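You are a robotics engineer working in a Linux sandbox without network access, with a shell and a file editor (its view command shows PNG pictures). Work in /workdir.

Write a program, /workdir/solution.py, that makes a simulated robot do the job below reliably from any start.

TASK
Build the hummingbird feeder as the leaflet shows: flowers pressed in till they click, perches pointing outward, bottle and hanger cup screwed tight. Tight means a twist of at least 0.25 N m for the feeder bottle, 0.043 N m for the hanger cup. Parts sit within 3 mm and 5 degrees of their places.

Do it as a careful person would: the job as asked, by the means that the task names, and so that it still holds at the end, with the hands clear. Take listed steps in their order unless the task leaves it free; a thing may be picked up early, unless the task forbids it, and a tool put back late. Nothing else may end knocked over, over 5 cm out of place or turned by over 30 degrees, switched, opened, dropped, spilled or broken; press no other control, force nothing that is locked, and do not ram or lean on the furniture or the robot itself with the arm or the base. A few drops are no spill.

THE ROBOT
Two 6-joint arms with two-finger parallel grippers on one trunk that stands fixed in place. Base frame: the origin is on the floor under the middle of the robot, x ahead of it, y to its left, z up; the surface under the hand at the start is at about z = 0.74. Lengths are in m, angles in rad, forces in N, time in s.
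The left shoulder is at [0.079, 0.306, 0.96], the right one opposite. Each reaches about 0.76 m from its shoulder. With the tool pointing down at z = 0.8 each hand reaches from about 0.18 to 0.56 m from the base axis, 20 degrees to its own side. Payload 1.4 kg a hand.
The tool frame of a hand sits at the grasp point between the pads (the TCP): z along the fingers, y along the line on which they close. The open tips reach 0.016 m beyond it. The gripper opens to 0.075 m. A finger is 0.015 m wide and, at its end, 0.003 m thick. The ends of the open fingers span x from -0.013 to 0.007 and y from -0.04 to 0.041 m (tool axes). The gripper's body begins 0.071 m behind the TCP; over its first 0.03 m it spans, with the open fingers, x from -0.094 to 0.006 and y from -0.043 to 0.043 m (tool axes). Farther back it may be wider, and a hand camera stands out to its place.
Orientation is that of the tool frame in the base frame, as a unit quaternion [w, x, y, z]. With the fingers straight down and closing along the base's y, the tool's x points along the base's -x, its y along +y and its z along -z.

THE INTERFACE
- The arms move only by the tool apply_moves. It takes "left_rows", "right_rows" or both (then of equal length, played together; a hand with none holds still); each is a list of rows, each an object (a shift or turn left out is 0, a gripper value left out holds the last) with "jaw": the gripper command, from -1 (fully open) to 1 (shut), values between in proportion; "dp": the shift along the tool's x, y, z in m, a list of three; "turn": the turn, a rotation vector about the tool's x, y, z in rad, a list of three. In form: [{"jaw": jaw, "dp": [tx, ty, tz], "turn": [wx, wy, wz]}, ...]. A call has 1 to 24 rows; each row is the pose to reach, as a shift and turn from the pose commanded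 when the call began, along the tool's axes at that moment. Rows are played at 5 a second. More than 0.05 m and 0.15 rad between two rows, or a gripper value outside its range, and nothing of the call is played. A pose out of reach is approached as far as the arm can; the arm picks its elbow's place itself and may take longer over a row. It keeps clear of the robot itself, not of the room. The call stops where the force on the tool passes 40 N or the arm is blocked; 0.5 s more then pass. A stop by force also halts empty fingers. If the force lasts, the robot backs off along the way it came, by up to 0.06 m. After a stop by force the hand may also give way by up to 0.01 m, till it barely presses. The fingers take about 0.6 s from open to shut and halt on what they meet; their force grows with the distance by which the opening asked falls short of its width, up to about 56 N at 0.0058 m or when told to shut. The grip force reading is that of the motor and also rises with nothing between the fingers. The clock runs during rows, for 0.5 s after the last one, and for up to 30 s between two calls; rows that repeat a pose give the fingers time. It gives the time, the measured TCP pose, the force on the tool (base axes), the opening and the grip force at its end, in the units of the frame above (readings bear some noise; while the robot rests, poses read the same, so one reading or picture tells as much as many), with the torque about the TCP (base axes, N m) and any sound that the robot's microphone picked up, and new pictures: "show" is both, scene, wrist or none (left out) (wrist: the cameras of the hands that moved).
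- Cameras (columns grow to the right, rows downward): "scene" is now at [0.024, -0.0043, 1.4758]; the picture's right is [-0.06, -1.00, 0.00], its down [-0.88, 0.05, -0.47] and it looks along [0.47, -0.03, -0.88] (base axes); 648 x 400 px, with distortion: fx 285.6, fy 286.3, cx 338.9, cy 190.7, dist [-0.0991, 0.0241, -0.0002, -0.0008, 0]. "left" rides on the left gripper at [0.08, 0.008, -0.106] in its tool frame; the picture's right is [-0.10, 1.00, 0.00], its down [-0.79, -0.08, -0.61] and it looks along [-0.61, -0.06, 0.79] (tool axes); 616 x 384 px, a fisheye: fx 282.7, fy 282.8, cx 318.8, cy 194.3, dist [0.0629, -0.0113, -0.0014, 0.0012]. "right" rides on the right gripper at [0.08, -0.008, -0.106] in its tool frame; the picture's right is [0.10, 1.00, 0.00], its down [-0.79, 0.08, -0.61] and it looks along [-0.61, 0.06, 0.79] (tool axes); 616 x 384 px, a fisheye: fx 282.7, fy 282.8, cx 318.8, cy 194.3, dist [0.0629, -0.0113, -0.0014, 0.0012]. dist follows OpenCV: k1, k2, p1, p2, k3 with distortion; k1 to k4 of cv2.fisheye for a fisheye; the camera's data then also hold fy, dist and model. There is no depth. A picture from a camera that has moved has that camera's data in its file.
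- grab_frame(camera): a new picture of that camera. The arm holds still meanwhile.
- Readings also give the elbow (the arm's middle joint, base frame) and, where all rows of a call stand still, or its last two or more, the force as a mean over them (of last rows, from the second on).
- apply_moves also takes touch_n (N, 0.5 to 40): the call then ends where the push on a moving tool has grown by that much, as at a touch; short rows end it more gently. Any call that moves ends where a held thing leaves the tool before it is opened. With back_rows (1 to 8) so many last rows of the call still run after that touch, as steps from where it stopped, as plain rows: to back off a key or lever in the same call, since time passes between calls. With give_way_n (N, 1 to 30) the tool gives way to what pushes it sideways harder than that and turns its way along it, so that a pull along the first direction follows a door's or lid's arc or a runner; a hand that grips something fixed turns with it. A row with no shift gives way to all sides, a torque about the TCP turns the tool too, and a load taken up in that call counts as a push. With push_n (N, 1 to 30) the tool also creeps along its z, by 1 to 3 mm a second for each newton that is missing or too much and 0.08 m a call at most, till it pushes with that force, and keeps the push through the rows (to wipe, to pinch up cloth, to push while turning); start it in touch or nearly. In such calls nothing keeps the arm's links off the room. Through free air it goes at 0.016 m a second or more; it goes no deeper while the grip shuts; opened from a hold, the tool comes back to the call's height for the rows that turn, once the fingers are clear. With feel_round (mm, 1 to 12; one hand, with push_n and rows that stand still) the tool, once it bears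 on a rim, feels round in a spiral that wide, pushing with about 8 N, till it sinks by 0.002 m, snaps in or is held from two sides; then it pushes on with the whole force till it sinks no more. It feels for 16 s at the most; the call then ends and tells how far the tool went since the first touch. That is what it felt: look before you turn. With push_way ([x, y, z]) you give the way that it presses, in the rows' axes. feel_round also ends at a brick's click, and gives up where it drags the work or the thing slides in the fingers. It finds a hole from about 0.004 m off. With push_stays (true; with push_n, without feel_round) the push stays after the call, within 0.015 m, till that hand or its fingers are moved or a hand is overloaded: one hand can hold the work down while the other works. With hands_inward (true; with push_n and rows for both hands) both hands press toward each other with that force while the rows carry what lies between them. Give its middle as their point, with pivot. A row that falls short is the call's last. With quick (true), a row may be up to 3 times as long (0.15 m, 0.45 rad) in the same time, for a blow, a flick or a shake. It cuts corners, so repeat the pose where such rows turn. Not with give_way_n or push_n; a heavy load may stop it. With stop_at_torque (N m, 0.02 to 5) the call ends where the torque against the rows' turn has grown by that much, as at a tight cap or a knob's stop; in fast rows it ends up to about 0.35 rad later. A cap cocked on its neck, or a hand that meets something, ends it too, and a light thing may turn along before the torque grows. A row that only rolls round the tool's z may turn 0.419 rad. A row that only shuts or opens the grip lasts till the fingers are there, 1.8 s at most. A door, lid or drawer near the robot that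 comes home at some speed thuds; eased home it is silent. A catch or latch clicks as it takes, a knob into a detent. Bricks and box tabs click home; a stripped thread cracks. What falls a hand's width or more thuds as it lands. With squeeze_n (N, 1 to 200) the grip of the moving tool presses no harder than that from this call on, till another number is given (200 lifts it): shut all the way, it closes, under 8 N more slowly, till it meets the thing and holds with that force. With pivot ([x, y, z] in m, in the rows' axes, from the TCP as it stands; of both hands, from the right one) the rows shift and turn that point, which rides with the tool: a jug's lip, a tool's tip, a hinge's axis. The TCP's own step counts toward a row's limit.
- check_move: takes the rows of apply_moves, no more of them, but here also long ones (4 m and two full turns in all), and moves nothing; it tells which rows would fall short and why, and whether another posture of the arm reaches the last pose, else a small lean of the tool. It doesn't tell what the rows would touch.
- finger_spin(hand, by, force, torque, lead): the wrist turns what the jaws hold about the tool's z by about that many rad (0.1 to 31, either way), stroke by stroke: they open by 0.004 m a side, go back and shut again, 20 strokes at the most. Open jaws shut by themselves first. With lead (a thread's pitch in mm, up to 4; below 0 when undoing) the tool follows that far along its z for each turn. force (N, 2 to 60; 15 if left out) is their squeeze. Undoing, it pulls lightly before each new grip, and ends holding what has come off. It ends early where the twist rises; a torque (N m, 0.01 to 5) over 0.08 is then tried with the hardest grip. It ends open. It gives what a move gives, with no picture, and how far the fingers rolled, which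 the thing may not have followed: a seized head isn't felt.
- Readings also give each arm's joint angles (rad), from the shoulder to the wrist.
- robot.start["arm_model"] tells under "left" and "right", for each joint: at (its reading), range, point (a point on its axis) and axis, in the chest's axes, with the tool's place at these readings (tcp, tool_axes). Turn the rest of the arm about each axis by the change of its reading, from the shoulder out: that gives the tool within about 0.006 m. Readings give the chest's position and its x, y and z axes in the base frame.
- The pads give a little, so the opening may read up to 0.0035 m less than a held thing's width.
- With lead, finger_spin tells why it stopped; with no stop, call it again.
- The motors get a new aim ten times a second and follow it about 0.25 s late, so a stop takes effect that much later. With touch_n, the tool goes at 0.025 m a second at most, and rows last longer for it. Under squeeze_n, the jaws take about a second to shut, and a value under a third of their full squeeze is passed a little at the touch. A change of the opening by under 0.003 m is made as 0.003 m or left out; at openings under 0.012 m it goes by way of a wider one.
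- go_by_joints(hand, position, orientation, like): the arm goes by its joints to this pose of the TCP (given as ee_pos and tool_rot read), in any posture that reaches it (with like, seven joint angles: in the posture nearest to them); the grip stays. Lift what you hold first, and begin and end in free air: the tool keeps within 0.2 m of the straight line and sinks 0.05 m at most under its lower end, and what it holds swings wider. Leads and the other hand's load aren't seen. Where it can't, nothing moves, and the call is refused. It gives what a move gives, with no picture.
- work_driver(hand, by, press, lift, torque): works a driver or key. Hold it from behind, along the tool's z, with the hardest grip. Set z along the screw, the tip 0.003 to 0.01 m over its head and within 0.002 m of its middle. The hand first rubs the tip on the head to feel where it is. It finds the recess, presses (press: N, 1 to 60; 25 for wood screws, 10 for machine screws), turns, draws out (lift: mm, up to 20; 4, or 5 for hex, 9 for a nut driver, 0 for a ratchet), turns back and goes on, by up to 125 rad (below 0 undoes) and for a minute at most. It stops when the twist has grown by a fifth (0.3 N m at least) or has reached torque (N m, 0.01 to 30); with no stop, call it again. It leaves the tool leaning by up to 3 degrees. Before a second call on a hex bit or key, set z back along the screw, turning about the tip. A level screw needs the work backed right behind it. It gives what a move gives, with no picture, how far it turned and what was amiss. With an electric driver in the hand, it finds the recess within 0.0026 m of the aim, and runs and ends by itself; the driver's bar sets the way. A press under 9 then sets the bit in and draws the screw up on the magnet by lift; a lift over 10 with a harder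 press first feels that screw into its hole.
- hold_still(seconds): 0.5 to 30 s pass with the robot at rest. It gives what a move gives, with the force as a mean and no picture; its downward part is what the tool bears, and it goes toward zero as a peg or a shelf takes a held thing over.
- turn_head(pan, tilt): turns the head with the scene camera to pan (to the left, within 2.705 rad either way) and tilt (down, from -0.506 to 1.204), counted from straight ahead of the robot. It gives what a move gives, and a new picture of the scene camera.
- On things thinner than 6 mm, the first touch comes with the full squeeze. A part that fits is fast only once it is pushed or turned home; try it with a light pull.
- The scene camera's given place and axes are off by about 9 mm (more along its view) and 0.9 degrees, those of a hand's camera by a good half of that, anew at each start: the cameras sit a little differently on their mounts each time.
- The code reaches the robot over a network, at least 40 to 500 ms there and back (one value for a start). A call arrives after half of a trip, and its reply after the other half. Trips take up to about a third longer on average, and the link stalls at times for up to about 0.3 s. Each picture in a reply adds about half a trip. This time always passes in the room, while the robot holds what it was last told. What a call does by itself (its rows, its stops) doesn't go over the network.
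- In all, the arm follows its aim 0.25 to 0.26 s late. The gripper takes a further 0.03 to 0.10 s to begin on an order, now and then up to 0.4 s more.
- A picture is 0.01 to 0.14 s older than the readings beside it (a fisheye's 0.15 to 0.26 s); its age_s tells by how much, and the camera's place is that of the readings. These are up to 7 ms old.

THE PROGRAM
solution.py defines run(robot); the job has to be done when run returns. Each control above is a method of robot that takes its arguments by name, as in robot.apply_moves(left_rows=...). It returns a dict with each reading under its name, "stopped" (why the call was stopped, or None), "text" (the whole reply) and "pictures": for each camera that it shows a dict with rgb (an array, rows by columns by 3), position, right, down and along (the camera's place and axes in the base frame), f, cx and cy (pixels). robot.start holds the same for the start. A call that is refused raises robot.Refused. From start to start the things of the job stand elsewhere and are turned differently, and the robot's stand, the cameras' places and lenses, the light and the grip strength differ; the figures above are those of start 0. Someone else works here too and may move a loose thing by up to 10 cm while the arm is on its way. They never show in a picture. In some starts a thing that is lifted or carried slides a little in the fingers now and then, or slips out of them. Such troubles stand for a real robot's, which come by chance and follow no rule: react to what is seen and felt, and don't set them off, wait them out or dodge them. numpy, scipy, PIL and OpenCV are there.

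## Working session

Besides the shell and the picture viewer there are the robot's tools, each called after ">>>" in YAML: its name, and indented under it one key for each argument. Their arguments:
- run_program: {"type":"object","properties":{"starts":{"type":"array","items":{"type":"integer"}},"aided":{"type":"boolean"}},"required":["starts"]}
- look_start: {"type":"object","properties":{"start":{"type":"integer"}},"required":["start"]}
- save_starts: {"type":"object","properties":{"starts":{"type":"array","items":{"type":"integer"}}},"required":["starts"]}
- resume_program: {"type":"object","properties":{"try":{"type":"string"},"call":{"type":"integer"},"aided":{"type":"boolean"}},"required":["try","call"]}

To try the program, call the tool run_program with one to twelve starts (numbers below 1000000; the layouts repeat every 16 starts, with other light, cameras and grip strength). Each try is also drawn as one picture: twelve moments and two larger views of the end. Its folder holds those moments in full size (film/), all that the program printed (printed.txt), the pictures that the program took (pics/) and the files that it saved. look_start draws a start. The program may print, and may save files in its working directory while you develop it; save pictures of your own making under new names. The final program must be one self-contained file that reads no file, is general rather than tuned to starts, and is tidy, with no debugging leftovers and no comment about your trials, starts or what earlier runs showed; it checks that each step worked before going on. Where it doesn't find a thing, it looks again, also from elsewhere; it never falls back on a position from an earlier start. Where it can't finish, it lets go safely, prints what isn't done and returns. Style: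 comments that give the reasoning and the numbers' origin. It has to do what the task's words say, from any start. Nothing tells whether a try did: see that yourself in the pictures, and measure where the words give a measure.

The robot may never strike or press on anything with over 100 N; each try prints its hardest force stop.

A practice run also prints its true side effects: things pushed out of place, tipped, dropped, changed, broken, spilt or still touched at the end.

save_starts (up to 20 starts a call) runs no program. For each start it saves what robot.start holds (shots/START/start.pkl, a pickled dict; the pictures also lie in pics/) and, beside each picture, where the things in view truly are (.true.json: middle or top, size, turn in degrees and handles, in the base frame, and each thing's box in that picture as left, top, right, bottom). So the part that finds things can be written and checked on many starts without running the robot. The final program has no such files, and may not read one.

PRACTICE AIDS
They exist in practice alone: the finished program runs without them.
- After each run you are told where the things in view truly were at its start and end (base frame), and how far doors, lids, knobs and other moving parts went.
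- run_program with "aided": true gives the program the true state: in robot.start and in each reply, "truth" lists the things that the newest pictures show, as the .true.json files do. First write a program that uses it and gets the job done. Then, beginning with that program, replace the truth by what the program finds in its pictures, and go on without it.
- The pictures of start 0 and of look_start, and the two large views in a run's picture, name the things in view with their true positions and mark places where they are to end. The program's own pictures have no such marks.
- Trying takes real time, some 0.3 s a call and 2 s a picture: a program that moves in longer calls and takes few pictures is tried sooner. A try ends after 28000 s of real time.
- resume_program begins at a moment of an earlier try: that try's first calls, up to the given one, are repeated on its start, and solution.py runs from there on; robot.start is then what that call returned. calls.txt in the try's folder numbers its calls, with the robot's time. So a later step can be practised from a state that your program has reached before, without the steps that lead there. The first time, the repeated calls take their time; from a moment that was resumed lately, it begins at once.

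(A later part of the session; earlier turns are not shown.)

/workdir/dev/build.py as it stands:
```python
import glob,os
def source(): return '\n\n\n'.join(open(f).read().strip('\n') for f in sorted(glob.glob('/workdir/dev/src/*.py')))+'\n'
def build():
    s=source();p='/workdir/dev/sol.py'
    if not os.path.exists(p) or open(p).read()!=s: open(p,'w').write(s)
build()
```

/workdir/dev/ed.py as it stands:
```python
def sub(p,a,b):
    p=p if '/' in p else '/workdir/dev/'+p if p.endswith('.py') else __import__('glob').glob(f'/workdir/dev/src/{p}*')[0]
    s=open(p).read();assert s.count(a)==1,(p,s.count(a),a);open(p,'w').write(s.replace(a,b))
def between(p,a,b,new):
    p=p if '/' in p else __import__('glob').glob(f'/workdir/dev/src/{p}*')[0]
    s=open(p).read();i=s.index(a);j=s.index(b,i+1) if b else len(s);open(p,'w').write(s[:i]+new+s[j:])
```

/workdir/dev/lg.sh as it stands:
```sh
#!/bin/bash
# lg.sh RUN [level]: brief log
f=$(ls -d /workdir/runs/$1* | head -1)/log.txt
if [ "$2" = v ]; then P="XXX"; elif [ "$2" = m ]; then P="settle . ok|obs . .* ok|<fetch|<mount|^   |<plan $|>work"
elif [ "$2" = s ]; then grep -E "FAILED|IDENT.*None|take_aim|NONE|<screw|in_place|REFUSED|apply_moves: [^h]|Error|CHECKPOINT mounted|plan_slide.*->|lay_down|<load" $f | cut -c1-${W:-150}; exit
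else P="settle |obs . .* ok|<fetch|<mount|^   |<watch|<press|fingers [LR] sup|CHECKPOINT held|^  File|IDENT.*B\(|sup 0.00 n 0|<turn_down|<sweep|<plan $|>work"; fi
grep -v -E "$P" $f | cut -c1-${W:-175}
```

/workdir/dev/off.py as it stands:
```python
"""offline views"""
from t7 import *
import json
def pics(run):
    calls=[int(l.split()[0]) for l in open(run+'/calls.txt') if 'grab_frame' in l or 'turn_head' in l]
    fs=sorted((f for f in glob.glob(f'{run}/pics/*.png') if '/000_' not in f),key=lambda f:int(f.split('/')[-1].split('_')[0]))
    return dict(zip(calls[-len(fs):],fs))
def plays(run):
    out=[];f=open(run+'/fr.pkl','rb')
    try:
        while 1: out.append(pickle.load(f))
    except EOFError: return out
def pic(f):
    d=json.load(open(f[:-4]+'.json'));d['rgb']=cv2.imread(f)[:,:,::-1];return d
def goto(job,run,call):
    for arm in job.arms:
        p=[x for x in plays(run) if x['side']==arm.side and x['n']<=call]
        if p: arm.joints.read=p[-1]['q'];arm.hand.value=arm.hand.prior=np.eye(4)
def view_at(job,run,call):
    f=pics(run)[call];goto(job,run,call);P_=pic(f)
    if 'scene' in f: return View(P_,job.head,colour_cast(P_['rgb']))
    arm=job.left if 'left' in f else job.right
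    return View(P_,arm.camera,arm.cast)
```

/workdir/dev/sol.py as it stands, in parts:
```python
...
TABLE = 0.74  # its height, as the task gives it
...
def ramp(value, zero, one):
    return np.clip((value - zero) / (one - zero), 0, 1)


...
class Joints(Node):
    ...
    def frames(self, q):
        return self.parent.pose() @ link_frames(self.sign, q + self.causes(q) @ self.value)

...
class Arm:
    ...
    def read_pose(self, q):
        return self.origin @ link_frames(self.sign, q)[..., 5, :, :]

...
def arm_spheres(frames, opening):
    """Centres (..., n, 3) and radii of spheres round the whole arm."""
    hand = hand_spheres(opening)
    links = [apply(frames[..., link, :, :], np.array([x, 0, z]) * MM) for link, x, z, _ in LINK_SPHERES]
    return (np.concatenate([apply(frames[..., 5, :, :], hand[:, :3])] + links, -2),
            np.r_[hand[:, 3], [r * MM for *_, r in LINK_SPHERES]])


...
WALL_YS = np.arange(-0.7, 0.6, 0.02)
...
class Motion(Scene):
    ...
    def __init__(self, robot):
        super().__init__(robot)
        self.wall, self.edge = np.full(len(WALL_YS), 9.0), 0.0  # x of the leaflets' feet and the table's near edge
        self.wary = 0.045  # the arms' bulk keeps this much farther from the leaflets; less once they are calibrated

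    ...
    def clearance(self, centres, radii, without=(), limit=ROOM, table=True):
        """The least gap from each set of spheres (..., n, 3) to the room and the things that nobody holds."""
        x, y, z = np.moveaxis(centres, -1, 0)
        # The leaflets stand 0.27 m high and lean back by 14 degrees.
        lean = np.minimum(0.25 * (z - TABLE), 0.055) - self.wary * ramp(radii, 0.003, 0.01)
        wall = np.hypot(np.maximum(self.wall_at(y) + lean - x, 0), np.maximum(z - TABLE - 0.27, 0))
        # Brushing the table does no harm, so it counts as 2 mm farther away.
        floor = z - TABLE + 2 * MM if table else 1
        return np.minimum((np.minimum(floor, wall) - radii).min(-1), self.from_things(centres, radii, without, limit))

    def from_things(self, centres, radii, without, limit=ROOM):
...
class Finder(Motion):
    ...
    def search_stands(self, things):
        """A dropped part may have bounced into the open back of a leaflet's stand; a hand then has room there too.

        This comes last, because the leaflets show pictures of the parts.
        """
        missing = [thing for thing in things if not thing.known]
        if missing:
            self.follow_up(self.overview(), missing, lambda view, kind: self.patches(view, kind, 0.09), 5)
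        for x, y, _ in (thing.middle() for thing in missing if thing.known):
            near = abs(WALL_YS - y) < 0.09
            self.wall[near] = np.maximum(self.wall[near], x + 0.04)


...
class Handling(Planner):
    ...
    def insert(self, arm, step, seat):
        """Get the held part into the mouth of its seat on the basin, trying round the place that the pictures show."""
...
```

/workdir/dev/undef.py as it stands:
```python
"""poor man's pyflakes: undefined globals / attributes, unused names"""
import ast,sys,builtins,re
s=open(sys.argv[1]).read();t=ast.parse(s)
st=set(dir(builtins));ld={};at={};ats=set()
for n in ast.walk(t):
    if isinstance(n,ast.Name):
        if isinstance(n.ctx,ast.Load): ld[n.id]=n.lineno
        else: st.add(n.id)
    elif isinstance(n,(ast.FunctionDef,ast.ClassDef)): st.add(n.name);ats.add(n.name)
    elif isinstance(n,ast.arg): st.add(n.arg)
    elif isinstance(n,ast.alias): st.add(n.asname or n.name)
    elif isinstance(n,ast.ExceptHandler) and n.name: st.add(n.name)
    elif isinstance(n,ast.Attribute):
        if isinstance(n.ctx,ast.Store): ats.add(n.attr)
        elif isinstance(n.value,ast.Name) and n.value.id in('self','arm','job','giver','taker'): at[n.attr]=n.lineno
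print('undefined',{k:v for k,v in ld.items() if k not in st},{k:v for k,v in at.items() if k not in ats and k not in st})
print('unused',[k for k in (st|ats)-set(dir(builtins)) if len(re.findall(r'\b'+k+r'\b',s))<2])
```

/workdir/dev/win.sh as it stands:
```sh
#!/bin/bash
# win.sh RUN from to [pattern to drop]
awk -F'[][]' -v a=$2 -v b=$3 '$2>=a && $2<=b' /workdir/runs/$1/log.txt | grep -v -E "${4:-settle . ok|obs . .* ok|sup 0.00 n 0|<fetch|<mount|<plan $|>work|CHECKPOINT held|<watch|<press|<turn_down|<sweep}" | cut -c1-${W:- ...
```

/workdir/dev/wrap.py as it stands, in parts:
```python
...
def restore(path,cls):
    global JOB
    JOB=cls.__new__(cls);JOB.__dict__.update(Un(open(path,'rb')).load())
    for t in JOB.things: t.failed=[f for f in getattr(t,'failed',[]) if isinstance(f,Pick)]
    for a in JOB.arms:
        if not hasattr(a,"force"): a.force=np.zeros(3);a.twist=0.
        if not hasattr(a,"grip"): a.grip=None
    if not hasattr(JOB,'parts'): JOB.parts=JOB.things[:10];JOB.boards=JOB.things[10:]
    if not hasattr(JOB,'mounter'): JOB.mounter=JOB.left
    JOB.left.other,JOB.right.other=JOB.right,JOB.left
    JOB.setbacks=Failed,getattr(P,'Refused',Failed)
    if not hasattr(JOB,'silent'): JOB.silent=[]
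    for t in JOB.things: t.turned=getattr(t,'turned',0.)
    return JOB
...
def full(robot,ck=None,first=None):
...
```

```bash
cd /workdir/dev; for r in 050 051 052; do echo == $r; W=140 sh lg.sh $r s | grep -v -E "take_aim" | head -30; done; grep -E ">grasp|>hand_over|IDENT" ../runs/052_start104/log.txt | cut -c1-170
```

```text
== 050
[494] <plan NONE
[494] FAILED there is no way to take and mount a perch
[497] <plan NONE
[497] FAILED there is no way to take and mount a perch
[513] >lay_down right bottle
[570] in_place perch 3 aside 0.2 height -1.2 angle 0.4
[570] CHECKPOINT mounted perch 3 t=932 cpu=28
[611] FAILED the left arm finds no place to look from
[612] FAILED the left arm finds no place to look from
[621] <load 2.1
[719] <screw True turned 914
[723] CHECKPOINT mounted bottle t=1203 cpu=54
[729] <plan_slide (409.2 -188.3 1.1 | yaw -93.2 tilt 0.1) unease 7.5 edge 0.189 -> (369.2 -148.3 1.1 | yaw -93.2 tilt 0.1) 1.3
[768] FAILED the right arm stopped: stopped in row 15 (right hand): the held thing left the tool; the commanded pose is now the measured one
[948] <screw True turned 1071
[952] CHECKPOINT mounted hanger cup t=1630 cpu=111
[956] in_place perch 1 aside 0.3 height -0.1 angle 0.9
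[959] in_place perch 2 aside 0.8 height 4.7 angle 4.4
[963] in_place perch 2 aside 1.3 height 1.9 angle 2.6
[966] in_place perch 3 aside 0.2 height -0.4 angle 0.6
== 051
[618] FAILED the right arm finds no place to look from
[630] FAILED the right arm finds no place to look from
[642] <plan NONE
[642] FAILED there is no way to take and mount a perch
[677] FAILED the right arm finds no place to look from
[692] FAILED the right arm finds no place to look from
[704] <plan NONE
[704] FAILED there is no way to take and mount a perch
[743] FAILED the right arm finds no place to look from
[752] FAILED the right arm finds no place to look from
[857] in_place perch 3 aside 0.0 height 0.9 angle 1.1
[857] CHECKPOINT mounted perch 3 t=1366 cpu=33
[1017] <screw True turned 918
[1021] CHECKPOINT mounted bottle t=1665 cpu=57
[1208] <screw True turned 1097
[1212] CHECKPOINT mounted hanger cup t=2031 cpu=79
[1216] in_place perch 1 aside 0.2 height -0.2 angle 1.3
[1221] apply_moves: the right forearm leant on something, up to 7 N
[1222] in_place perch 2 aside 0.2 height -0.3 angle 0.2
[1229] in_place perch 3 aside 0.4 height -0.2 angle 1.3
== 052
[598] >lay_down left bottle
[774] <screw True turned 937
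[778] CHECKPOINT mounted bottle t=1479 cpu=26
[784] <plan_slide (337.7 -9.8 1.7 | yaw -116.9 tilt 0.0) unease 5.7 edge 0.129 -> (337.7 -29.8 1.7 | yaw -141.9 tilt 0.0) 0.4
[818] FAILED the hanger cup is not where it was
[1079] <screw True turned 1058
[1083] CHECKPOINT mounted hanger cup t=2063 cpu=69
[1091] in_place perch 1 aside 0.2 height -0.3 angle 0.5
[1094] in_place perch 2 aside 0.3 height 0.1 angle 1.8
[1101] in_place perch 3 aside 0.3 height 0.2 angle 1.7
[577] >hand_over right k490 w55 at [ -0.    0.  112.8] z [ 0.  0. -1.] at (331.1 -91.8 92.6 | yaw 105.1 tilt 138.3)
[621] IDENT at [ 0.316 -0.347] -> bottle(325.1 -415.7 29.5 | yaw 101.0 tilt 90.7) [0.63 0.6  0.57 0.57 0.56 0.56] 2.8s
[621] >grasp right bottle (325.1 -415.7 29.5 | yaw 101.0 tilt 90.7) k26 w55 at [ 4.8  0.  42. ] z [-1.  0. -0.] open 71 tilt 1 c 1.5
[634] >hand_over right k566 w55 at [ -0.   -0.  112.8] z [ 0.  0. -1.] at (331.1 -91.9 92.6 | yaw 105.1 tilt 138.3)
[784] >grasp left basin (337.7 -9.8 1.7 | yaw -116.9 tilt 0.0) k52 w17 at [-37.288 -64.585  21.576] z [ 0.354  0.612 -0.707] open 33 tilt 45 c 7.0
[804] >grasp right cup (280.8 -205.5 31.7 | yaw -58.9 tilt 90.4) k324 w45 at [ 0.   8.8 24. ] z [-0. -1. -0.] open 61 tilt 15 c 2.3
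[820] >grasp right cup (276.0 -202.6 31.3 | yaw -68.3 tilt 90.0) k655 w19 at [0.  9.8 3.5] z [-0. -1. -0.] open 35 tilt 24 c 1.3
[833] >hand_over right k72 w45 at [-0.  -0.  32.8] z [ 0.  0. -1.] at (409.3 11.7 156.8 | yaw 112.2 tilt 153.3)
```

```bash
cd /workdir/dev; grep -l "leant" ../runs/0[34]*/log.txt ../runs/05*/log.txt | wc -l; grep -H "leant" ../runs/04[4-9]*/log.txt | cut -c1-200; sed -n '1217,1223p' ../runs/051_start107/calls.txt | cut -c1-150; grep -E "^(1219|1220|1221|1222) " ../runs/051_start107/times.txt; cat > /workdir/tmp/y3.py <<'E'
import sys; sys.path.insert(0,'/workdir/dev')
from off import *
run='/workdir/runs/051_start107'
job=restore(run+'/ck/1212.pkl',Job);job.wary=.008
print(job.wall[20:45].round(3),WALL_YS[20:45].round(2))
for p in plays(run):
    if 1216<p['n']<=1222 and p['side']=='right':
        arm=job.right
        for q in list(p['aims'][::3])+[p['q']]:
            c,r=arm_spheres(arm.joints.frames(q),arm.width);n=len(LINK_SPHERES)
            L=c[-n:];R=r[-n:]
            print(p['n'],arm.read_pose(q)[:3,3].round(3),'links: things %.0f'%(1e3*job.from_things(L,R,(),.05)),'all %.0f'%(1e3*job.clearance(L,R,(),.05)),'max x',(L[:,0]+R).max().round(3),L[(L[:,0]+R).argmax()].round(3),'hand %.0f'%(1e3*job.clearance(c[:-n],r[:-n],(),.05)))
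E
cd /workdir/tmp/m; OMP_NUM_THREADS=1 python3 ../y3.py
```

```text
1
1217 2040.8 s check_move
1218 2045.1 s apply_moves
1219 2045.3 s check_move
1220 2048.7 s apply_moves
1221 2052.2 s apply_moves
1222 2052.3 s grab_frame
1223 2053.0 s check_move
1219 check_move 24 0.00 0.19 1798598118.5 allowed/route/post/seen_seated/check_perches/build
1220 apply_moves 14 3.60 2.13 1798598118.7 play/follow/travel/post/seen_seated/check_perches/build
1221 apply_moves 14 3.50 1.98 1798598120.8 play/follow/travel/post/seen_seated/check_perches/build
1222 grab_frame 0 0.00 0.79 1798598122.8 view/watch/seen_seated/check_perches/build
[0.508 0.508 0.573 0.573 0.573 0.573 0.573 0.573 0.573 0.573 0.573 0.512 0.516 0.516 0.516 0.516 0.516 0.524 0.524 0.5   0.5   0.5   0.5   0.524 0.524] [-0.3  -0.28 -0.26 -0.24 -0.22 -0.2  -0.18 -0.16 -0.14 -0.12 -0.1  -0.08 -0.06 -0.04 -0.02  0.    0.02  0.04  0.06  0.08  0.1   0.12  0.14  0.16  0.18]
1221 [ 0.26  -0.478  0.954] links: things 50 all 50 max x 0.357 [ 0.309 -0.515  1.122] hand 50
1221 [ 0.289 -0.463  0.948] links: things 50 all 50 max x 0.384 [ 0.336 -0.502  1.116] hand 50
1221 [ 0.339 -0.424  0.935] links: things 50 all 50 max x 0.433 [ 0.385 -0.467  1.103] hand 50
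1221 [ 0.392 -0.356  0.918] links: things 50 all 50 max x 0.487 [ 0.439 -0.407  1.083] hand 50
1221 [ 0.429 -0.265  0.897] links: things 50 all 38 max x 0.531 [ 0.483 -0.324  1.056] hand 42
1221 [ 0.438 -0.168  0.876] links: things 50 all 50 max x 0.552 [ 0.504 -0.231  1.027] hand 50
1221 [ 0.425 -0.085  0.858] links: things 50 all 50 max x 0.552 [ 0.504 -0.151  1.001] hand 41
1221 [ 0.407 -0.034  0.846] links: things 50 all 50 max x 0.543 [ 0.495 -0.099  0.983] hand 38
1221 [ 0.399 -0.025  0.831] links: things 50 all 49 max x 0.538 [ 0.49  -0.089  0.965] hand 27
1221 [ 0.398 -0.025  0.801] links: things 50 all 45 max x 0.537 [ 0.489 -0.09   0.936] hand 23
1221 [ 0.403 -0.026  0.807] links: things 50 all 48 max x 0.539 [ 0.491 -0.09   0.944] hand 29
```

```bash
cd /workdir/dev; cat > ../tmp/e2.py <<'E'
import sys; sys.path.insert(0,'/workdir/dev')
from ed import *
sub('70','''        self.wary = 0.045''','''        self.niche = np.zeros(len(WALL_YS))  # how much room is known behind those feet, low down
        self.wary = 0.045''')
sub('70','''        # The leaflets stand 0.27 m high and lean back by 14 degrees.
        lean = np.minimum(0.25 * (z - TABLE), 0.055) - self.wary * ramp(radii, 0.003, 0.01)
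''','''        # The leaflets stand 0.27 m high and lean back by 14 degrees at least.
        lean = np.maximum(np.minimum(0.25 * (z - TABLE), 0.055) - self.wary * ramp(radii, 0.003, 0.01),
                          (np.interp(y, WALL_YS, self.niche) + 1) * ramp(z - TABLE, 0.27, 0.12) - 1)
''')
E
cat > ../tmp/e2.py <<'E'
import sys; sys.path.insert(0,'/workdir/dev')
from ed import *
sub('70','''        self.wary = 0.045''','''        self.niche = np.zeros(len(WALL_YS))  # how much room is known behind those feet, low down
        self.wary = 0.045''')
sub('70','''        # The leaflets stand 0.27 m high and lean back by 14 degrees.
        lean = np.minimum(0.25 * (z - TABLE), 0.055) - self.wary * ramp(radii, 0.003, 0.01)
''','''        # The leaflets stand 0.27 m high and lean back by 14 degrees or more.
        niche = np.interp(y, WALL_YS, self.niche) * ramp(z - TABLE, 0.27, 0.12)
        lean = np.maximum(np.minimum(0.25 * (z - TABLE), 0.055), niche) - self.wary * ramp(radii, 0.003, 0.01)
''')
sub('75','''            near = abs(WALL_YS - y) < 0.09
            self.wall[near] = np.maximum(self.wall[near], x + 0.04)
''','''            self.niche = np.maximum(self.niche, (x + 0.04 - self.wall) * (abs(WALL_YS - y) < 0.09))
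''')
sub('wrap.py',"    if not hasattr(JOB,'silent')","    if not hasattr(JOB,'niche'): JOB.niche=np.zeros(len(WALL_YS))\n    if not hasattr(JOB,'silent')")
E
python3 ../tmp/e2.py; python3 build.py; python3 undef.py sol.py; awk 'length>120' sol.py; ls ../runs/051_start107/ck | sort -n | tr '\n' ' '; W=170 sh win.sh 051_start107 750 830 | head -30
```

```text
undefined {} {}
unused []
591.pkl 618.pkl 630.pkl 642.pkl 677.pkl 692.pkl 704.pkl 743.pkl 752.pkl 792.pkl 857.pkl 876.pkl 922.pkl 1021.pkl 1042.pkl 1097.pkl 1212.pkl 1229.pkl [752] FAILED the right arm finds no place to look from
[777] IDENT at [ 0.532 -0.191] -> perch7(511.8 -187.6 2.0 | yaw -1.9 tilt 31.7) [0.9  0.89 0.89 0.89 0.88 0.78] 2.7s
[777] <plan_slide (357.1 58.3 0.9 | yaw -144.8 tilt 0.1) unease 0.1 edge 0.177 none
[777] >grasp right perch7 (511.8 -187.6 2.0 | yaw -1.9 tilt 31.7) k52 w13 at [-6.92  0.   36.15] z [ 0.866  0.    -0.5  ] open 29 tilt 28 c 1.7
[785] settle r NO 2 [-1.8 0.3 -0.1 mm 0.1 -0.3 -0.0 deg] -> [-1.3 0.3 0.3 mm 0.1 -0.2 -0.0 deg]
[792] <take width 13.3 grip off [0.9 0.2 0.9 mm -0.2 -0.1 0.4 deg]
[792] >hand_over right k113 w10 at [0.  9.8 8. ] z [-0. -1. -0.] at (412.4 110.0 107.6 | yaw 120.2 tilt 100.2)
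[804] settle l NO 2 [2.3 -2.5 -1.2 mm 0.2 0.2 0.4 deg] -> [0.9 -1.1 -0.8 mm -0.1 -0.3 0.2 deg]
[813] <hand_over width 9.4 grip off [-0.2 -0.8 0.0 mm -0.3 -0.3 -0.4 deg]
[813] >hand_over left k58 w13 at [-0.666  0.    40.949] z [ 0.259  0.    -0.966] at (339.9 -101.8 94.9 | yaw -139.4 tilt 122.8)
```

```bash
cd /workdir; cp -r dev/src tmp/src_053; cat > solution.py <<'E'
import sys; sys.path.insert(0,'/workdir/dev')
from wrap import *
def run(robot): full(robot)
E
df -h /workdir | tail -1
```

```text
/dev/vda        252G  7.8G   74G  10% /
```

>>> run_program:
  starts: [111,112,113,114,115,116,117,118,119,120,121,123]

```text
start 111: the program ran to its end; ended at 1580 s after 849 calls; force stops 0; side effects: none; picture: runs/053_start111/film.png
truly, at the start (base frame, m): feeder basin middle [0.502, -0.044, 0.76], turned 178.0 degrees; feeder cover middle [0.424, 0.169, 0.749], turned 5.0 degrees; feeder perch middle [0.558, -0.255, 0.765], turned 180.0 degrees; feeder perch middle [0.542, -0.517, 0.747], turned 173.0 degrees; feeder perch middle [0.578, -0.182, 0.747], turned -97.0 degrees; feeder flower middle [0.52, 0.343, 0.752], turned -121.0 degrees; feeder flower middle [0.589, 0.089, 0.76], turned -105.0 degrees; feeder flower middle [0.458, 0.284, 0.752], turned 152.0 degrees; feeder bottle middle [0.457, -0.128, 0.767], turned 76.0 degrees; hanger cup middle [0.387, -0.441, 0.763], turned -137.0 degrees; bottle rack middle [0.43, -0.26, 0.755], turned -90.0 degrees; perch board middle [0.555, -0.33, 0.755], turned -90.0 degrees; flower board middle [0.563, 0.193, 0.752], turned -91.0 degrees
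truly, at the end (base frame, m): feeder basin middle [0.392, 0.049, 0.76], turned 142.0 degrees; feeder cover middle [0.387, 0.041, 0.775], turned -98.0 degrees; feeder perch middle [0.306, 0.052, 0.761], turned 173.0 degrees; feeder perch middle [0.436, 0.107, 0.761], turned 52.0 degrees; feeder perch middle [0.418, -0.033, 0.761], turned -67.0 degrees; feeder flower middle [0.402, 0.005, 0.772], turned 142.0 degrees; feeder flower middle [0.411, 0.074, 0.772], turned 88.0 degrees; feeder flower middle [0.347, 0.047, 0.772], turned -158.0 degrees; feeder bottle middle [0.386, 0.042, 0.837], turned -4.0 degrees; hanger cup middle [0.386, 0.042, 0.929], turned -9.0 degrees; bottle rack middle [0.43, -0.26, 0.755], turned -90.0 degrees; new diaphragm middle [0.46, -0.73, 0.749], turned -90.0 degrees; perch board middle [0.554, -0.33, 0.755], turned -89.0 degrees
Trying again: the flower has not clicked.
undone [] real 2164 cpu 148

start 112: the program ran to its end; ended at 1896 s after 977 calls; force stops 0; side effects: none; picture: runs/053_start112/film.png
truly, at the start (base frame, m): feeder basin middle [0.497, -0.066, 0.76], turned 170.0 degrees; feeder cover middle [0.427, 0.24, 0.749], turned -121.0 degrees; feeder perch middle [0.526, -0.517, 0.747], turned 135.0 degrees; feeder perch middle [0.503, -0.237, 0.754], turned 57.0 degrees; feeder perch middle [0.437, -0.424, 0.747], turned -76.0 degrees; feeder flower middle [0.537, 0.044, 0.752], turned 21.0 degrees; feeder flower middle [0.582, 0.303, 0.76], turned 163.0 degrees; feeder flower middle [0.595, 0.153, 0.752], turned -148.0 degrees; feeder bottle middle [0.36, -0.111, 0.767], turned 82.0 degrees; hanger cup middle [0.363, -0.239, 0.763], turned 65.0 degrees; bottle rack middle [0.43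, -0.26, 0.755], turned -90.0 degrees; perch board middle [0.555, -0.33, 0.755], turned -90.0 degrees; flower board middle [0.559, 0.215, 0.752], turned -91.0 degrees
truly, at the end (base frame, m): feeder basin middle [0.389, 0.048, 0.76], turned 99.0 degrees; feeder cover middle [0.381, 0.046, 0.775], turned -141.0 degrees; feeder perch middle [0.329, 0.11, 0.761], turned 129.0 degrees; feeder perch middle [0.46, 0.059, 0.761], turned 9.0 degrees; feeder perch middle [0.351, -0.029, 0.761], turned -111.0 degrees; feeder flower middle [0.366, 0.009, 0.772], turned -81.0 degrees; feeder flower middle [0.42, 0.052, 0.772], turned 98.0 degrees; feeder flower middle [0.355, 0.078, 0.772], turned 130.0 degrees; feeder bottle middle [0.38, 0.046, 0.837], turned -47.0 degrees; hanger cup middle [0.38, 0.046, 0.929], turned 157.0 degrees; bottle rack middle [0.43, -0.26, 0.755], turned -90.0 degrees; new diaphragm middle [0.46, -0.73, 0.749], turned -90.0 degrees; perch board middle [0.555, -0.33, 0.755], turned -90.0 degrees; flower board middle [0.559, 0.215, 0.752], turned -91.0 degrees
Trying again: the right arm finds no free way.
Trying again: the right arm stopped: out of reach.
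Trying again: the left arm stopped: stopped in row 6 (left hand): the held thing left the tool; the commanded pose is now the measured one.
Trying again: no hand can mount the hanger cup as it is held.
undone [] real 2489 cpu 206

start 113: the program ran to its end; ended at 1606 s after 900 calls; force stops 0; side effects: none; picture: runs/053_start113/film.png
truly, at the start (base frame, m): feeder basin middle [0.469, -0.022, 0.76], turned 91.0 degrees; feeder cover middle [0.338, 0.165, 0.749], turned 26.0 degrees; feeder perch middle [0.54, -0.304, 0.754], turned -51.0 degrees; feeder perch middle [0.364, -0.39, 0.747], turned 105.0 degrees; feeder perch middle [0.495, -0.446, 0.754], turned -161.0 degrees; feeder flower middle [0.485, 0.329, 0.752], turned 28.0 degrees; feeder flower middle [0.302, 0.035, 0.752], turned -11.0 degrees; feeder flower middle [0.458, 0.178, 0.752], turned 105.0 degrees; feeder bottle middle [0.495, -0.15, 0.768], turned -173.0 degrees; hanger cup middle [0.391, -0.426, 0.767], turned 53.0 degrees; bottle rack middle [0.358, -0.231, 0.755], turned -103.0 degrees; perch board middle [0.505, -0.33, 0.755], turned -90.0 degrees; flower board middle [0.512, 0.223, 0.752], turned -101.0 degrees; water filter leaflet middle [0.681, -0.29, 0.873], turned 90.0 degrees; feeder leaflet middle [0.688, 0.159, 0.873], turned -90.0 degrees
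truly, at the end (base frame, m): feeder basin middle [0.367, 0.027, 0.76], turned 58.0 degrees; feeder cover middle [0.36, 0.031, 0.775], turned 178.0 degrees; feeder perch middle [0.429, -0.011, 0.761], turned -31.0 degrees; feeder perch middle [0.362, 0.112, 0.761], turned 88.0 degrees; feeder perch middle [0.288, -0.008, 0.761], turned -151.0 degrees; feeder flower middle [0.324, 0.012, 0.772], turned -62.0 degrees; feeder flower middle [0.361, 0.071, 0.772], turned -2.0 degrees; feeder flower middle [0.394, 0.01, 0.772], turned 177.0 degrees; feeder bottle middle [0.36, 0.031, 0.837], turned 22.0 degrees; hanger cup middle [0.36, 0.031, 0.929], turned 173.0 degrees; bottle rack middle [0.358, -0.231, 0.755], turned -103.0 degrees; perch board middle [0.505, -0.33, 0.755], turned -90.0 degrees; flower board middle [0.512, 0.223, 0.752], turned -101.0 degrees
Trying again: no hand can mount the hanger cup as it is held.
undone [] real 2163 cpu 159

start 114: the program ran to its end; ended at 2010 s after 1126 calls; force stops 0; side effects: none; picture: runs/053_start114/film.png
truly, at the start (base frame, m): feeder basin middle [0.584, -0.005, 0.76], turned 0.0 degrees; feeder cover middle [0.437, 0.076, 0.749], turned -97.0 degrees; feeder perch middle [0.62, -0.194, 0.751], turned 97.0 degrees; feeder perch middle [0.632, -0.33, 0.763], turned 62.0 degrees; feeder perch middle [0.413, -0.431, 0.747], turned -140.0 degrees; feeder flower middle [0.482, 0.232, 0.752], turned 18.0 degrees; feeder flower middle [0.559, 0.227, 0.752], turned 167.0 degrees; feeder flower middle [0.42, -0.042, 0.752], turned 5.0 degrees; feeder bottle middle [0.428, -0.244, 0.775], turned 72.0 degrees; hanger cup middle [0.448, -0.095, 0.763], turned 179.0 degrees; bottle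 rack middle [0.451, -0.247, 0.755], turned -104.0 degrees; perch board middle [0.618, -0.313, 0.755], turned -89.0 degrees
truly, at the end (base frame, m): feeder basin middle [0.447, 0.058, 0.76], turned -15.0 degrees; feeder cover middle [0.449, 0.066, 0.775], turned 105.0 degrees; feeder perch middle [0.527, 0.087, 0.761], turned 15.0 degrees; feeder perch middle [0.428, -0.012, 0.761], turned -105.0 degrees; feeder perch middle [0.391, 0.124, 0.761], turned 135.0 degrees; feeder flower middle [0.487, 0.076, 0.772], turned -136.0 degrees; feeder flower middle [0.438, 0.028, 0.772], turned -15.0 degrees; feeder flower middle [0.421, 0.095, 0.772], turned 105.0 degrees; feeder bottle middle [0.449, 0.066, 0.837], turned 101.0 degrees; hanger cup middle [0.449, 0.066, 0.929], turned -107.0 degrees; bottle rack middle [0.449, -0.246, 0.755], turned -103.0 degrees; new diaphragm middle [0.51, -0.68, 0.749], turned -90.0 degrees
Trying again: the right arm cannot reach that far.
Trying again: no hand can mount the perch as it is held.
Trying again: the left arm stopped: stopped in row 18 (left hand): the held thing left the tool; the commanded pose is now the measured one.
undone [] real 2656 cpu 197

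start 115: the program ran to its end; ended at 2031 s after 1032 calls; force stops 0; side effects: none; picture: runs/053_start115/film.png
truly, at the start (base frame, m): feeder basin middle [0.517, -0.108, 0.76], turned -86.0 degrees; feeder cover middle [0.444, 0.091, 0.749], turned -85.0 degrees; feeder perch middle [0.539, -0.451, 0.755], turned 111.0 degrees; feeder perch middle [0.48, -0.55, 0.747], turned -124.0 degrees; feeder perch middle [0.337, -0.277, 0.747], turned -175.0 degrees; feeder flower middle [0.444, 0.19, 0.752], turned -4.0 degrees; feeder flower middle [0.512, 0.286, 0.752], turned -29.0 degrees; feeder flower middle [0.529, 0.196, 0.752], turned -23.0 degrees; feeder bottle middle [0.38, -0.181, 0.768], turned 84.0 degrees; hanger cup middle [0.389, -0.404, 0.767], turned 156.0 degrees; bottle rack middle [0.444, -0.304, 0.755], turned -86.0 degrees; perch board middle [0.568, -0.368, 0.755], turned -88.0 degrees; flower board middle [0.568, 0.176, 0.752], turned -86.0 degrees
truly, at the end (base frame, m): feeder basin middle [0.384, -0.041, 0.76], turned -108.0 degrees; feeder cover middle [0.392, -0.044, 0.775], turned -108.0 degrees; feeder perch middle [0.41, -0.123, 0.761], turned -78.0 degrees; feeder perch middle [0.452, 0.011, 0.761], turned 42.0 degrees; feeder perch middle [0.315, -0.019, 0.761], turned 162.0 degrees; feeder flower middle [0.422, -0.017, 0.772], turned -49.0 degrees; feeder flower middle [0.354, -0.032, 0.772], turned -48.0 degrees; feeder flower middle [0.4, -0.083, 0.772], turned -107.0 degrees; feeder bottle middle [0.392, -0.044, 0.837], turned 18.0 degrees; hanger cup middle [0.392, -0.044, 0.929], turned -171.0 degrees; bottle rack middle [0.444, -0.304, 0.755], turned -86.0 degrees; perch board middle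 [0.568, -0.368, 0.755], turned -88.0 degrees
Trying again: no hand can mount the hanger cup as it is held.
Trying again: no hand can mount the hanger cup as it is held.
undone [] real 2637 cpu 241

start 116: the program ran to its end; ended at 2224 s after 1058 calls; force stops 0; side effects: none; picture: runs/053_start116/film.png
truly, at the start (base frame, m): feeder basin middle [0.46, -0.032, 0.76], turned -166.0 degrees; feeder cover middle [0.457, 0.195, 0.749], turned 37.0 degrees; feeder perch middle [0.566, -0.297, 0.751], turned -167.0 degrees; feeder perch middle [0.626, -0.204, 0.751], turned -91.0 degrees; feeder perch middle [0.526, -0.394, 0.747], turned 23.0 degrees; feeder flower middle [0.653, 0.291, 0.752], turned 4.0 degrees; feeder flower middle [0.601, 0.245, 0.76], turned 149.0 degrees; feeder flower middle [0.576, 0.31, 0.752], turned -147.0 degrees; feeder bottle middle [0.394, -0.251, 0.768], turned -122.0 degrees; hanger cup middle [0.549, -0.143, 0.767], turned -135.0 degrees; bottle rack middle [0.48, -0.26, 0.755], turned -90.0 degrees; perch board middle [0.605, -0.33, 0.755], turned -90.0 degrees; flower board middle [0.61, 0.19, 0.752], turned -90.0 degrees
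truly, at the end (base frame, m): feeder basin middle [0.451, -0.068, 0.76], turned 119.0 degrees; feeder cover middle [0.444, -0.072, 0.775], turned -122.0 degrees; feeder perch middle [0.374, -0.031, 0.761], turned 149.0 degrees; feeder perch middle [0.443, -0.154, 0.761], turned -91.0 degrees; feeder perch middle [0.514, -0.032, 0.761], turned 29.0 degrees; feeder flower middle [0.443, -0.112, 0.773], turned -120.0 degrees; feeder flower middle [0.409, -0.052, 0.772], turned 31.0 degrees; feeder flower middle [0.479, -0.053, 0.772], turned 60.0 degrees; feeder bottle middle [0.444, -0.072, 0.837], turned -132.0 degrees; hanger cup middle [0.444, -0.072, 0.929], turned -61.0 degrees; bottle rack middle [0.48, -0.26, 0.755], turned -90.0 degrees; perch board middle [0.605, -0.33, 0.755], turned -90.0 degrees
undone [] real 2931 cpu 207

start 117: the program ran to its end; ended at 1607 s after 881 calls; force stops 0; side effects: none; picture: runs/053_start117/film.png
truly, at the start (base frame, m): feeder basin middle [0.417, -0.17, 0.76], turned -90.0 degrees; feeder cover middle [0.274, 0.066, 0.749], turned 124.0 degrees; feeder perch middle [0.44, -0.293, 0.75], turned -40.0 degrees; feeder perch middle [0.389, -0.544, 0.747], turned 87.0 degrees; feeder perch middle [0.485, -0.41, 0.751], turned 160.0 degrees; feeder flower middle [0.274, -0.065, 0.752], turned -139.0 degrees; feeder flower middle [0.498, 0.204, 0.752], turned -34.0 degrees; feeder flower middle [0.386, 0.08, 0.752], turned 31.0 degrees; feeder bottle middle [0.29, -0.201, 0.768], turned 42.0 degrees; hanger cup middle [0.261, -0.406, 0.763], turned -107.0 degrees; bottle rack middle [0.33, -0.36, 0.755], turned -90.0 degrees; perch board middle [0.455, -0.43, 0.755], turned -90.0 degrees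; flower board middle [0.465, 0.119, 0.752], turned -85.0 degrees; water filter leaflet middle [0.631, -0.39, 0.873], turned 90.0 degrees
truly, at the end (base frame, m): feeder basin middle [0.363, -0.095, 0.76], turned -127.0 degrees; feeder cover middle [0.37, -0.1, 0.775], turned -6.0 degrees; feeder perch middle [0.444, -0.067, 0.761], turned 24.0 degrees; feeder perch middle [0.361, -0.18, 0.761], turned -96.0 degrees; feeder perch middle [0.305, -0.052, 0.761], turned 143.0 degrees; feeder flower middle [0.407, -0.084, 0.772], turned -158.0 degrees; feeder flower middle [0.338, -0.076, 0.772], turned -94.0 degrees; feeder flower middle [0.365, -0.14, 0.772], turned 174.0 degrees; feeder bottle middle [0.37, -0.1, 0.837], turned 10.0 degrees; hanger cup middle [0.37, -0.1, 0.929], turned 27.0 degrees; bottle rack middle [0.33, -0.36, 0.755], turned -90.0 degrees; perch board middle [0.455, -0.43, 0.755], turned -90.0 degrees; water filter leaflet middle [0.631, -0.39, 0.873], turned 90.0 degrees; new diaphragm middle [0.36, -0.83, 0.749], turned -90.0 degrees
Trying again: there is no way to take and mount a perch.
Trying again: there is no way to take and mount a perch.
undone [] real 2225 cpu 184

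start 118: the program ran to its end; ended at 1582 s after 841 calls; force stops 0; side effects: none; picture: runs/053_start118/film.png
truly, at the start (base frame, m): feeder basin middle [0.417, -0.07, 0.76], turned -90.0 degrees; feeder cover middle [0.316, 0.143, 0.749], turned 62.0 degrees; feeder perch middle [0.454, -0.2, 0.751], turned -142.0 degrees; feeder perch middle [0.456, -0.342, 0.765], turned 160.0 degrees; feeder perch middle [0.478, -0.528, 0.747], turned -85.0 degrees; feeder flower middle [0.44, 0.029, 0.752], turned 78.0 degrees; feeder flower middle [0.489, 0.104, 0.752], turned 53.0 degrees; feeder flower middle [0.246, 0.035, 0.752], turned -37.0 degrees; feeder bottle middle [0.242, -0.003, 0.768], turned -73.0 degrees; hanger cup middle [0.32, -0.42, 0.763], turned -170.0 degrees; bottle rack middle [0.33, -0.26, 0.755], turned -90.0 degrees; perch board middle [0.455, -0.33, 0.755], turned -90.0 degrees; flower board middle [0.462, 0.191, 0.752], turned -94.0 degrees; water filter leaflet middle [0.631, -0.29, 0.873], turned 90.0 degrees; feeder leaflet middle [0.637, 0.153, 0.873], turned -92.0 degrees
truly, at the end (base frame, m): feeder basin middle [0.363, -0.06, 0.76], turned -86.0 degrees; feeder cover middle [0.371, -0.059, 0.775], turned -86.0 degrees; feeder perch middle [0.416, -0.127, 0.761], turned -56.0 degrees; feeder perch middle [0.29, -0.065, 0.761], turned -176.0 degrees; feeder perch middle [0.407, 0.014, 0.761], turned 64.0 degrees; feeder flower middle [0.389, -0.023, 0.772], turned 93.0 degrees; feeder flower middle [0.331, -0.062, 0.772], turned -148.0 degrees; feeder flower middle [0.393, -0.092, 0.772], turned -177.0 degrees; feeder bottle middle [0.371, -0.059, 0.837], turned -96.0 degrees; hanger cup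 middle [0.371, -0.059, 0.929], turned -57.0 degrees; bottle rack middle [0.33, -0.26, 0.755], turned -90.0 degrees; perch board middle [0.455, -0.33, 0.755], turned -90.0 degrees; new diaphragm middle [0.36, -0.73, 0.749], turned -90.0 degrees; flower board middle [0.462, 0.191, 0.752], turned -94.0 degrees; water filter leaflet middle [0.631, -0.29, 0.873], turned 90.0 degrees
undone [] real 2193 cpu 177

start 119: the program ran to its end; ended at 1576 s after 811 calls; force stops 0; side effects: none; picture: runs/053_start119/film.png
truly, at the start (base frame, m): feeder basin middle [0.475, 0.03, 0.76], turned -91.0 degrees; feeder cover middle [0.402, 0.311, 0.749], turned -42.0 degrees; feeder perch middle [0.551, -0.126, 0.755], turned 151.0 degrees; feeder perch middle [0.551, -0.259, 0.755], turned 124.0 degrees; feeder perch middle [0.554, -0.395, 0.747], turned -71.0 degrees; feeder flower middle [0.468, 0.187, 0.752], turned 139.0 degrees; feeder flower middle [0.514, 0.364, 0.752], turned 28.0 degrees; feeder flower middle [0.408, 0.132, 0.752], turned -102.0 degrees; feeder bottle middle [0.345, -0.261, 0.768], turned 66.0 degrees; hanger cup middle [0.429, -0.304, 0.763], turned 86.0 degrees; bottle rack middle [0.43, -0.16, 0.755], turned -90.0 degrees; perch board middle [0.555, -0.23, 0.755], turned -90.0 degrees; flower board middle [0.56, 0.29, 0.752], turned -90.0 degrees; water filter leaflet middle [0.731, -0.19, 0.873], turned 90.0 degrees
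truly, at the end (base frame, m): feeder basin middle [0.375, 0.044, 0.76], turned -175.0 degrees; feeder cover middle [0.376, 0.036, 0.775], turned -175.0 degrees; feeder perch middle [0.309, -0.011, 0.761], turned -145.0 degrees; feeder perch middle [0.368, 0.116, 0.761], turned 95.0 degrees; feeder perch middle [0.449, 0.001, 0.761], turned -25.0 degrees; feeder flower middle [0.372, 0.075, 0.772], turned 3.0 degrees; feeder flower middle [0.411, 0.018, 0.772], turned 5.0 degrees; feeder flower middle [0.342, 0.013, 0.772], turned 65.0 degrees; feeder bottle middle [0.375, 0.035, 0.837], turned -153.0 degrees; hanger cup middle [0.375, 0.035, 0.929], turned -53.0 degrees; new diaphragm middle [0.46, -0.63, 0.749], turned -90.0 degrees; flower board middle [0.56, 0.29, 0.752], turned -90.0 degrees; bottle rack middle [0.43, -0.16, 0.755], turned -90.0 degrees
undone [] real 2135 cpu 155

start 120: the program ran to its end; ended at 1891 s after 976 calls; force stops 0; side effects: none; picture: runs/053_start120/film.png
truly, at the start (base frame, m): feeder basin middle [0.36, 0.009, 0.76], turned -95.0 degrees; feeder cover middle [0.265, 0.178, 0.749], turned -83.0 degrees; feeder perch middle [0.396, -0.25, 0.763], turned -15.0 degrees; feeder perch middle [0.255, -0.398, 0.747], turned 49.0 degrees; feeder perch middle [0.387, -0.17, 0.763], turned -13.0 degrees; feeder flower middle [0.283, 0.27, 0.752], turned 92.0 degrees; feeder flower middle [0.336, 0.201, 0.752], turned 170.0 degrees; feeder flower middle [0.187, 0.082, 0.752], turned 134.0 degrees; feeder bottle middle [0.184, -0.175, 0.768], turned -1.0 degrees; hanger cup middle [0.259, -0.213, 0.771], turned 122.0 degrees; bottle rack middle [0.25, -0.21, 0.755], turned -100.0 degrees; perch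 board middle [0.404, -0.266, 0.755], turned -78.0 degrees; water filter leaflet middle [0.581, -0.24, 0.873], turned 90.0 degrees; flower board middle [0.385, 0.239, 0.752], turned -95.0 degrees; feeder leaflet middle [0.564, 0.2, 0.873], turned -92.0 degrees
truly, at the end (base frame, m): feeder basin middle [0.348, 0.064, 0.76], turned -128.0 degrees; feeder cover middle [0.356, 0.059, 0.775], turned 112.0 degrees; feeder perch middle [0.344, -0.022, 0.761], turned -98.0 degrees; feeder perch middle [0.291, 0.108, 0.761], turned 144.0 degrees; feeder perch middle [0.43, 0.09, 0.761], turned 22.0 degrees; feeder flower middle [0.323, 0.083, 0.772], turned 53.0 degrees; feeder flower middle [0.35, 0.019, 0.772], turned -7.0 degrees; feeder flower middle [0.392, 0.074, 0.772], turned 142.0 degrees; feeder bottle middle [0.355, 0.059, 0.837], turned 39.0 degrees; hanger cup middle [0.355, 0.059, 0.929], turned 170.0 degrees; new diaphragm middle [0.31, -0.68, 0.749], turned -90.0 degrees; perch board middle [0.404, -0.266, 0.755], turned -78.0 degrees; bottle rack middle [0.25, -0.209, 0.755], turned -100.0 degrees; flower board middle [0.385, 0.239, 0.752], turned -95.0 degrees; valve leaflet middle [0.579, -0.68, 0.873], turned -90.0 degrees; water filter leaflet middle [0.581, -0.24, 0.873], turned 90.0 degrees
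Trying again: the right arm stopped: stopped in row 20 (right hand): the held thing left the tool; the commanded pose is now the measured one.
undone [] real 2589 cpu 225

start 121: the program ran to its end; ended at 1438 s after 783 calls; force stops 0; side effects: none; picture: runs/053_start121/film.png
truly, at the start (base frame, m): feeder basin middle [0.386, -0.122, 0.76], turned -94.0 degrees; feeder cover middle [0.27, 0.07, 0.749], turned 42.0 degrees; feeder perch middle [0.406, -0.259, 0.755], turned -153.0 degrees; feeder perch middle [0.335, -0.535, 0.747], turned 109.0 degrees; feeder perch middle [0.345, -0.477, 0.747], turned 19.0 degrees; feeder flower middle [0.408, 0.286, 0.752], turned -65.0 degrees; feeder flower middle [0.45, 0.173, 0.752], turned 149.0 degrees; feeder flower middle [0.252, -0.15, 0.752], turned -127.0 degrees; feeder bottle middle [0.214, -0.242, 0.773], turned -100.0 degrees; hanger cup middle [0.235, -0.461, 0.763], turned -76.0 degrees; bottle rack middle [0.28, -0.31, 0.755], turned -90.0 degrees; perch board middle [0.405, -0.362, 0.755], turned -88.0 degrees; flower board middle [0.41, 0.14, 0.752], turned -90.0 degrees; water filter leaflet middle [0.581, -0.34, 0.873], turned 90.0 degrees; feeder leaflet middle [0.589, 0.1, 0.873], turned -89.0 degrees
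truly, at the end (base frame, m): feeder basin middle [0.355, -0.095, 0.76], turned -130.0 degrees; feeder cover middle [0.361, -0.101, 0.775], turned -131.0 degrees; feeder perch middle [0.347, -0.181, 0.761], turned -100.0 degrees; feeder perch middle [0.299, -0.048, 0.761], turned 140.0 degrees; feeder perch middle [0.437, -0.073, 0.761], turned 20.0 degrees; feeder flower middle [0.331, -0.075, 0.772], turned -160.0 degrees; feeder flower middle [0.354, -0.14, 0.772], turned 50.0 degrees; feeder flower middle [0.399, -0.087, 0.772], turned 168.0 degrees; feeder bottle middle [0.361, -0.101, 0.837], turned -144.0 degrees; hanger cup middle [0.361, -0.101, 0.929], turned 139.0 degrees; bottle rack middle [0.28, -0.31, 0.755], turned -90.0 degrees; perch board middle [0.405, -0.362, 0.755], turned -88.0 degrees; water filter leaflet middle [0.581, -0.34, 0.873], turned 90.0 degrees; new diaphragm middle [0.31, -0.78, 0.749], turned -90.0 degrees; flower board middle [0.41, 0.14, 0.752], turned -90.0 degrees
undone [] real 1990 cpu 139

start 123: the program ran to its end; ended at 1924 s after 1077 calls; force stops 0; side effects: none; picture: runs/053_start123/film.png
truly, at the start (base frame, m): feeder basin middle [0.425, 0.039, 0.76], turned -79.0 degrees; feeder cover middle [0.338, 0.229, 0.749], turned 70.0 degrees; feeder perch middle [0.464, -0.422, 0.747], turned -174.0 degrees; feeder perch middle [0.42, -0.168, 0.765], turned 72.0 degrees; feeder perch middle [0.231, -0.102, 0.747], turned 139.0 degrees; feeder flower middle [0.365, 0.338, 0.752], turned 27.0 degrees; feeder flower middle [0.307, 0.109, 0.752], turned 20.0 degrees; feeder flower middle [0.276, 0.053, 0.752], turned 66.0 degrees; feeder bottle middle [0.252, -0.2, 0.768], turned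 -107.0 degrees; hanger cup middle [0.296, -0.292, 0.763], turned -121.0 degrees; perch board middle [0.454, -0.233, 0.755], turned -89.0 degrees; bottle rack middle [0.33, -0.16, 0.755], turned -90.0 degrees; water filter leaflet middle [0.631, -0.19, 0.873], turned 90.0 degrees; flower board middle [0.46, 0.29, 0.752], turned -90.0 degrees; new diaphragm middle [0.36, -0.63, 0.749], turned -90.0 degrees; feeder leaflet middle [0.638, 0.257, 0.873], turned -90.0 degrees
truly, at the end (base frame, m): feeder basin middle [0.355, 0.074, 0.76], turned -95.0 degrees; feeder cover middle [0.363, 0.073, 0.775], turned 145.0 degrees; feeder perch middle [0.282, 0.08, 0.761], turned 175.0 degrees; feeder perch middle [0.398, -0.001, 0.761], turned -65.0 degrees; feeder perch middle [0.41, 0.139, 0.761], turned 55.0 degrees; feeder flower middle [0.38, 0.037, 0.772], turned -35.0 degrees; feeder flower middle [0.323, 0.076, 0.772], turned 145.0 degrees; feeder flower middle [0.386, 0.106, 0.772], turned -96.0 degrees; feeder bottle middle [0.363, 0.073, 0.837], turned 46.0 degrees; hanger cup middle [0.363, 0.073, 0.929], turned 114.0 degrees; new diaphragm middle [0.36, -0.63, 0.749], turned -90.0 degrees; flower board middle [0.46, 0.29, 0.752], turned -90.0 degrees; perch board middle [0.454, -0.233, 0.755], turned -89.0 degrees; bottle rack middle [0.33, -0.16, 0.755], turned -90.0 degrees; valve leaflet middle [0.629, -0.63, 0.873], turned -90.0 degrees; valve bonnet middle [0.41, -0.85, 0.832], turned -90.0 degrees
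Trying again: the left hand does not get to the perch.
Trying again: the right arm stopped: out of reach.
Trying again: the left arm stopped: stopped in row 13 (left hand): the held thing left the tool; the commanded pose is now the measured one.
Trying again: no hand can mount the hanger cup as it is held.
undone [] real 2599 cpu 221
```

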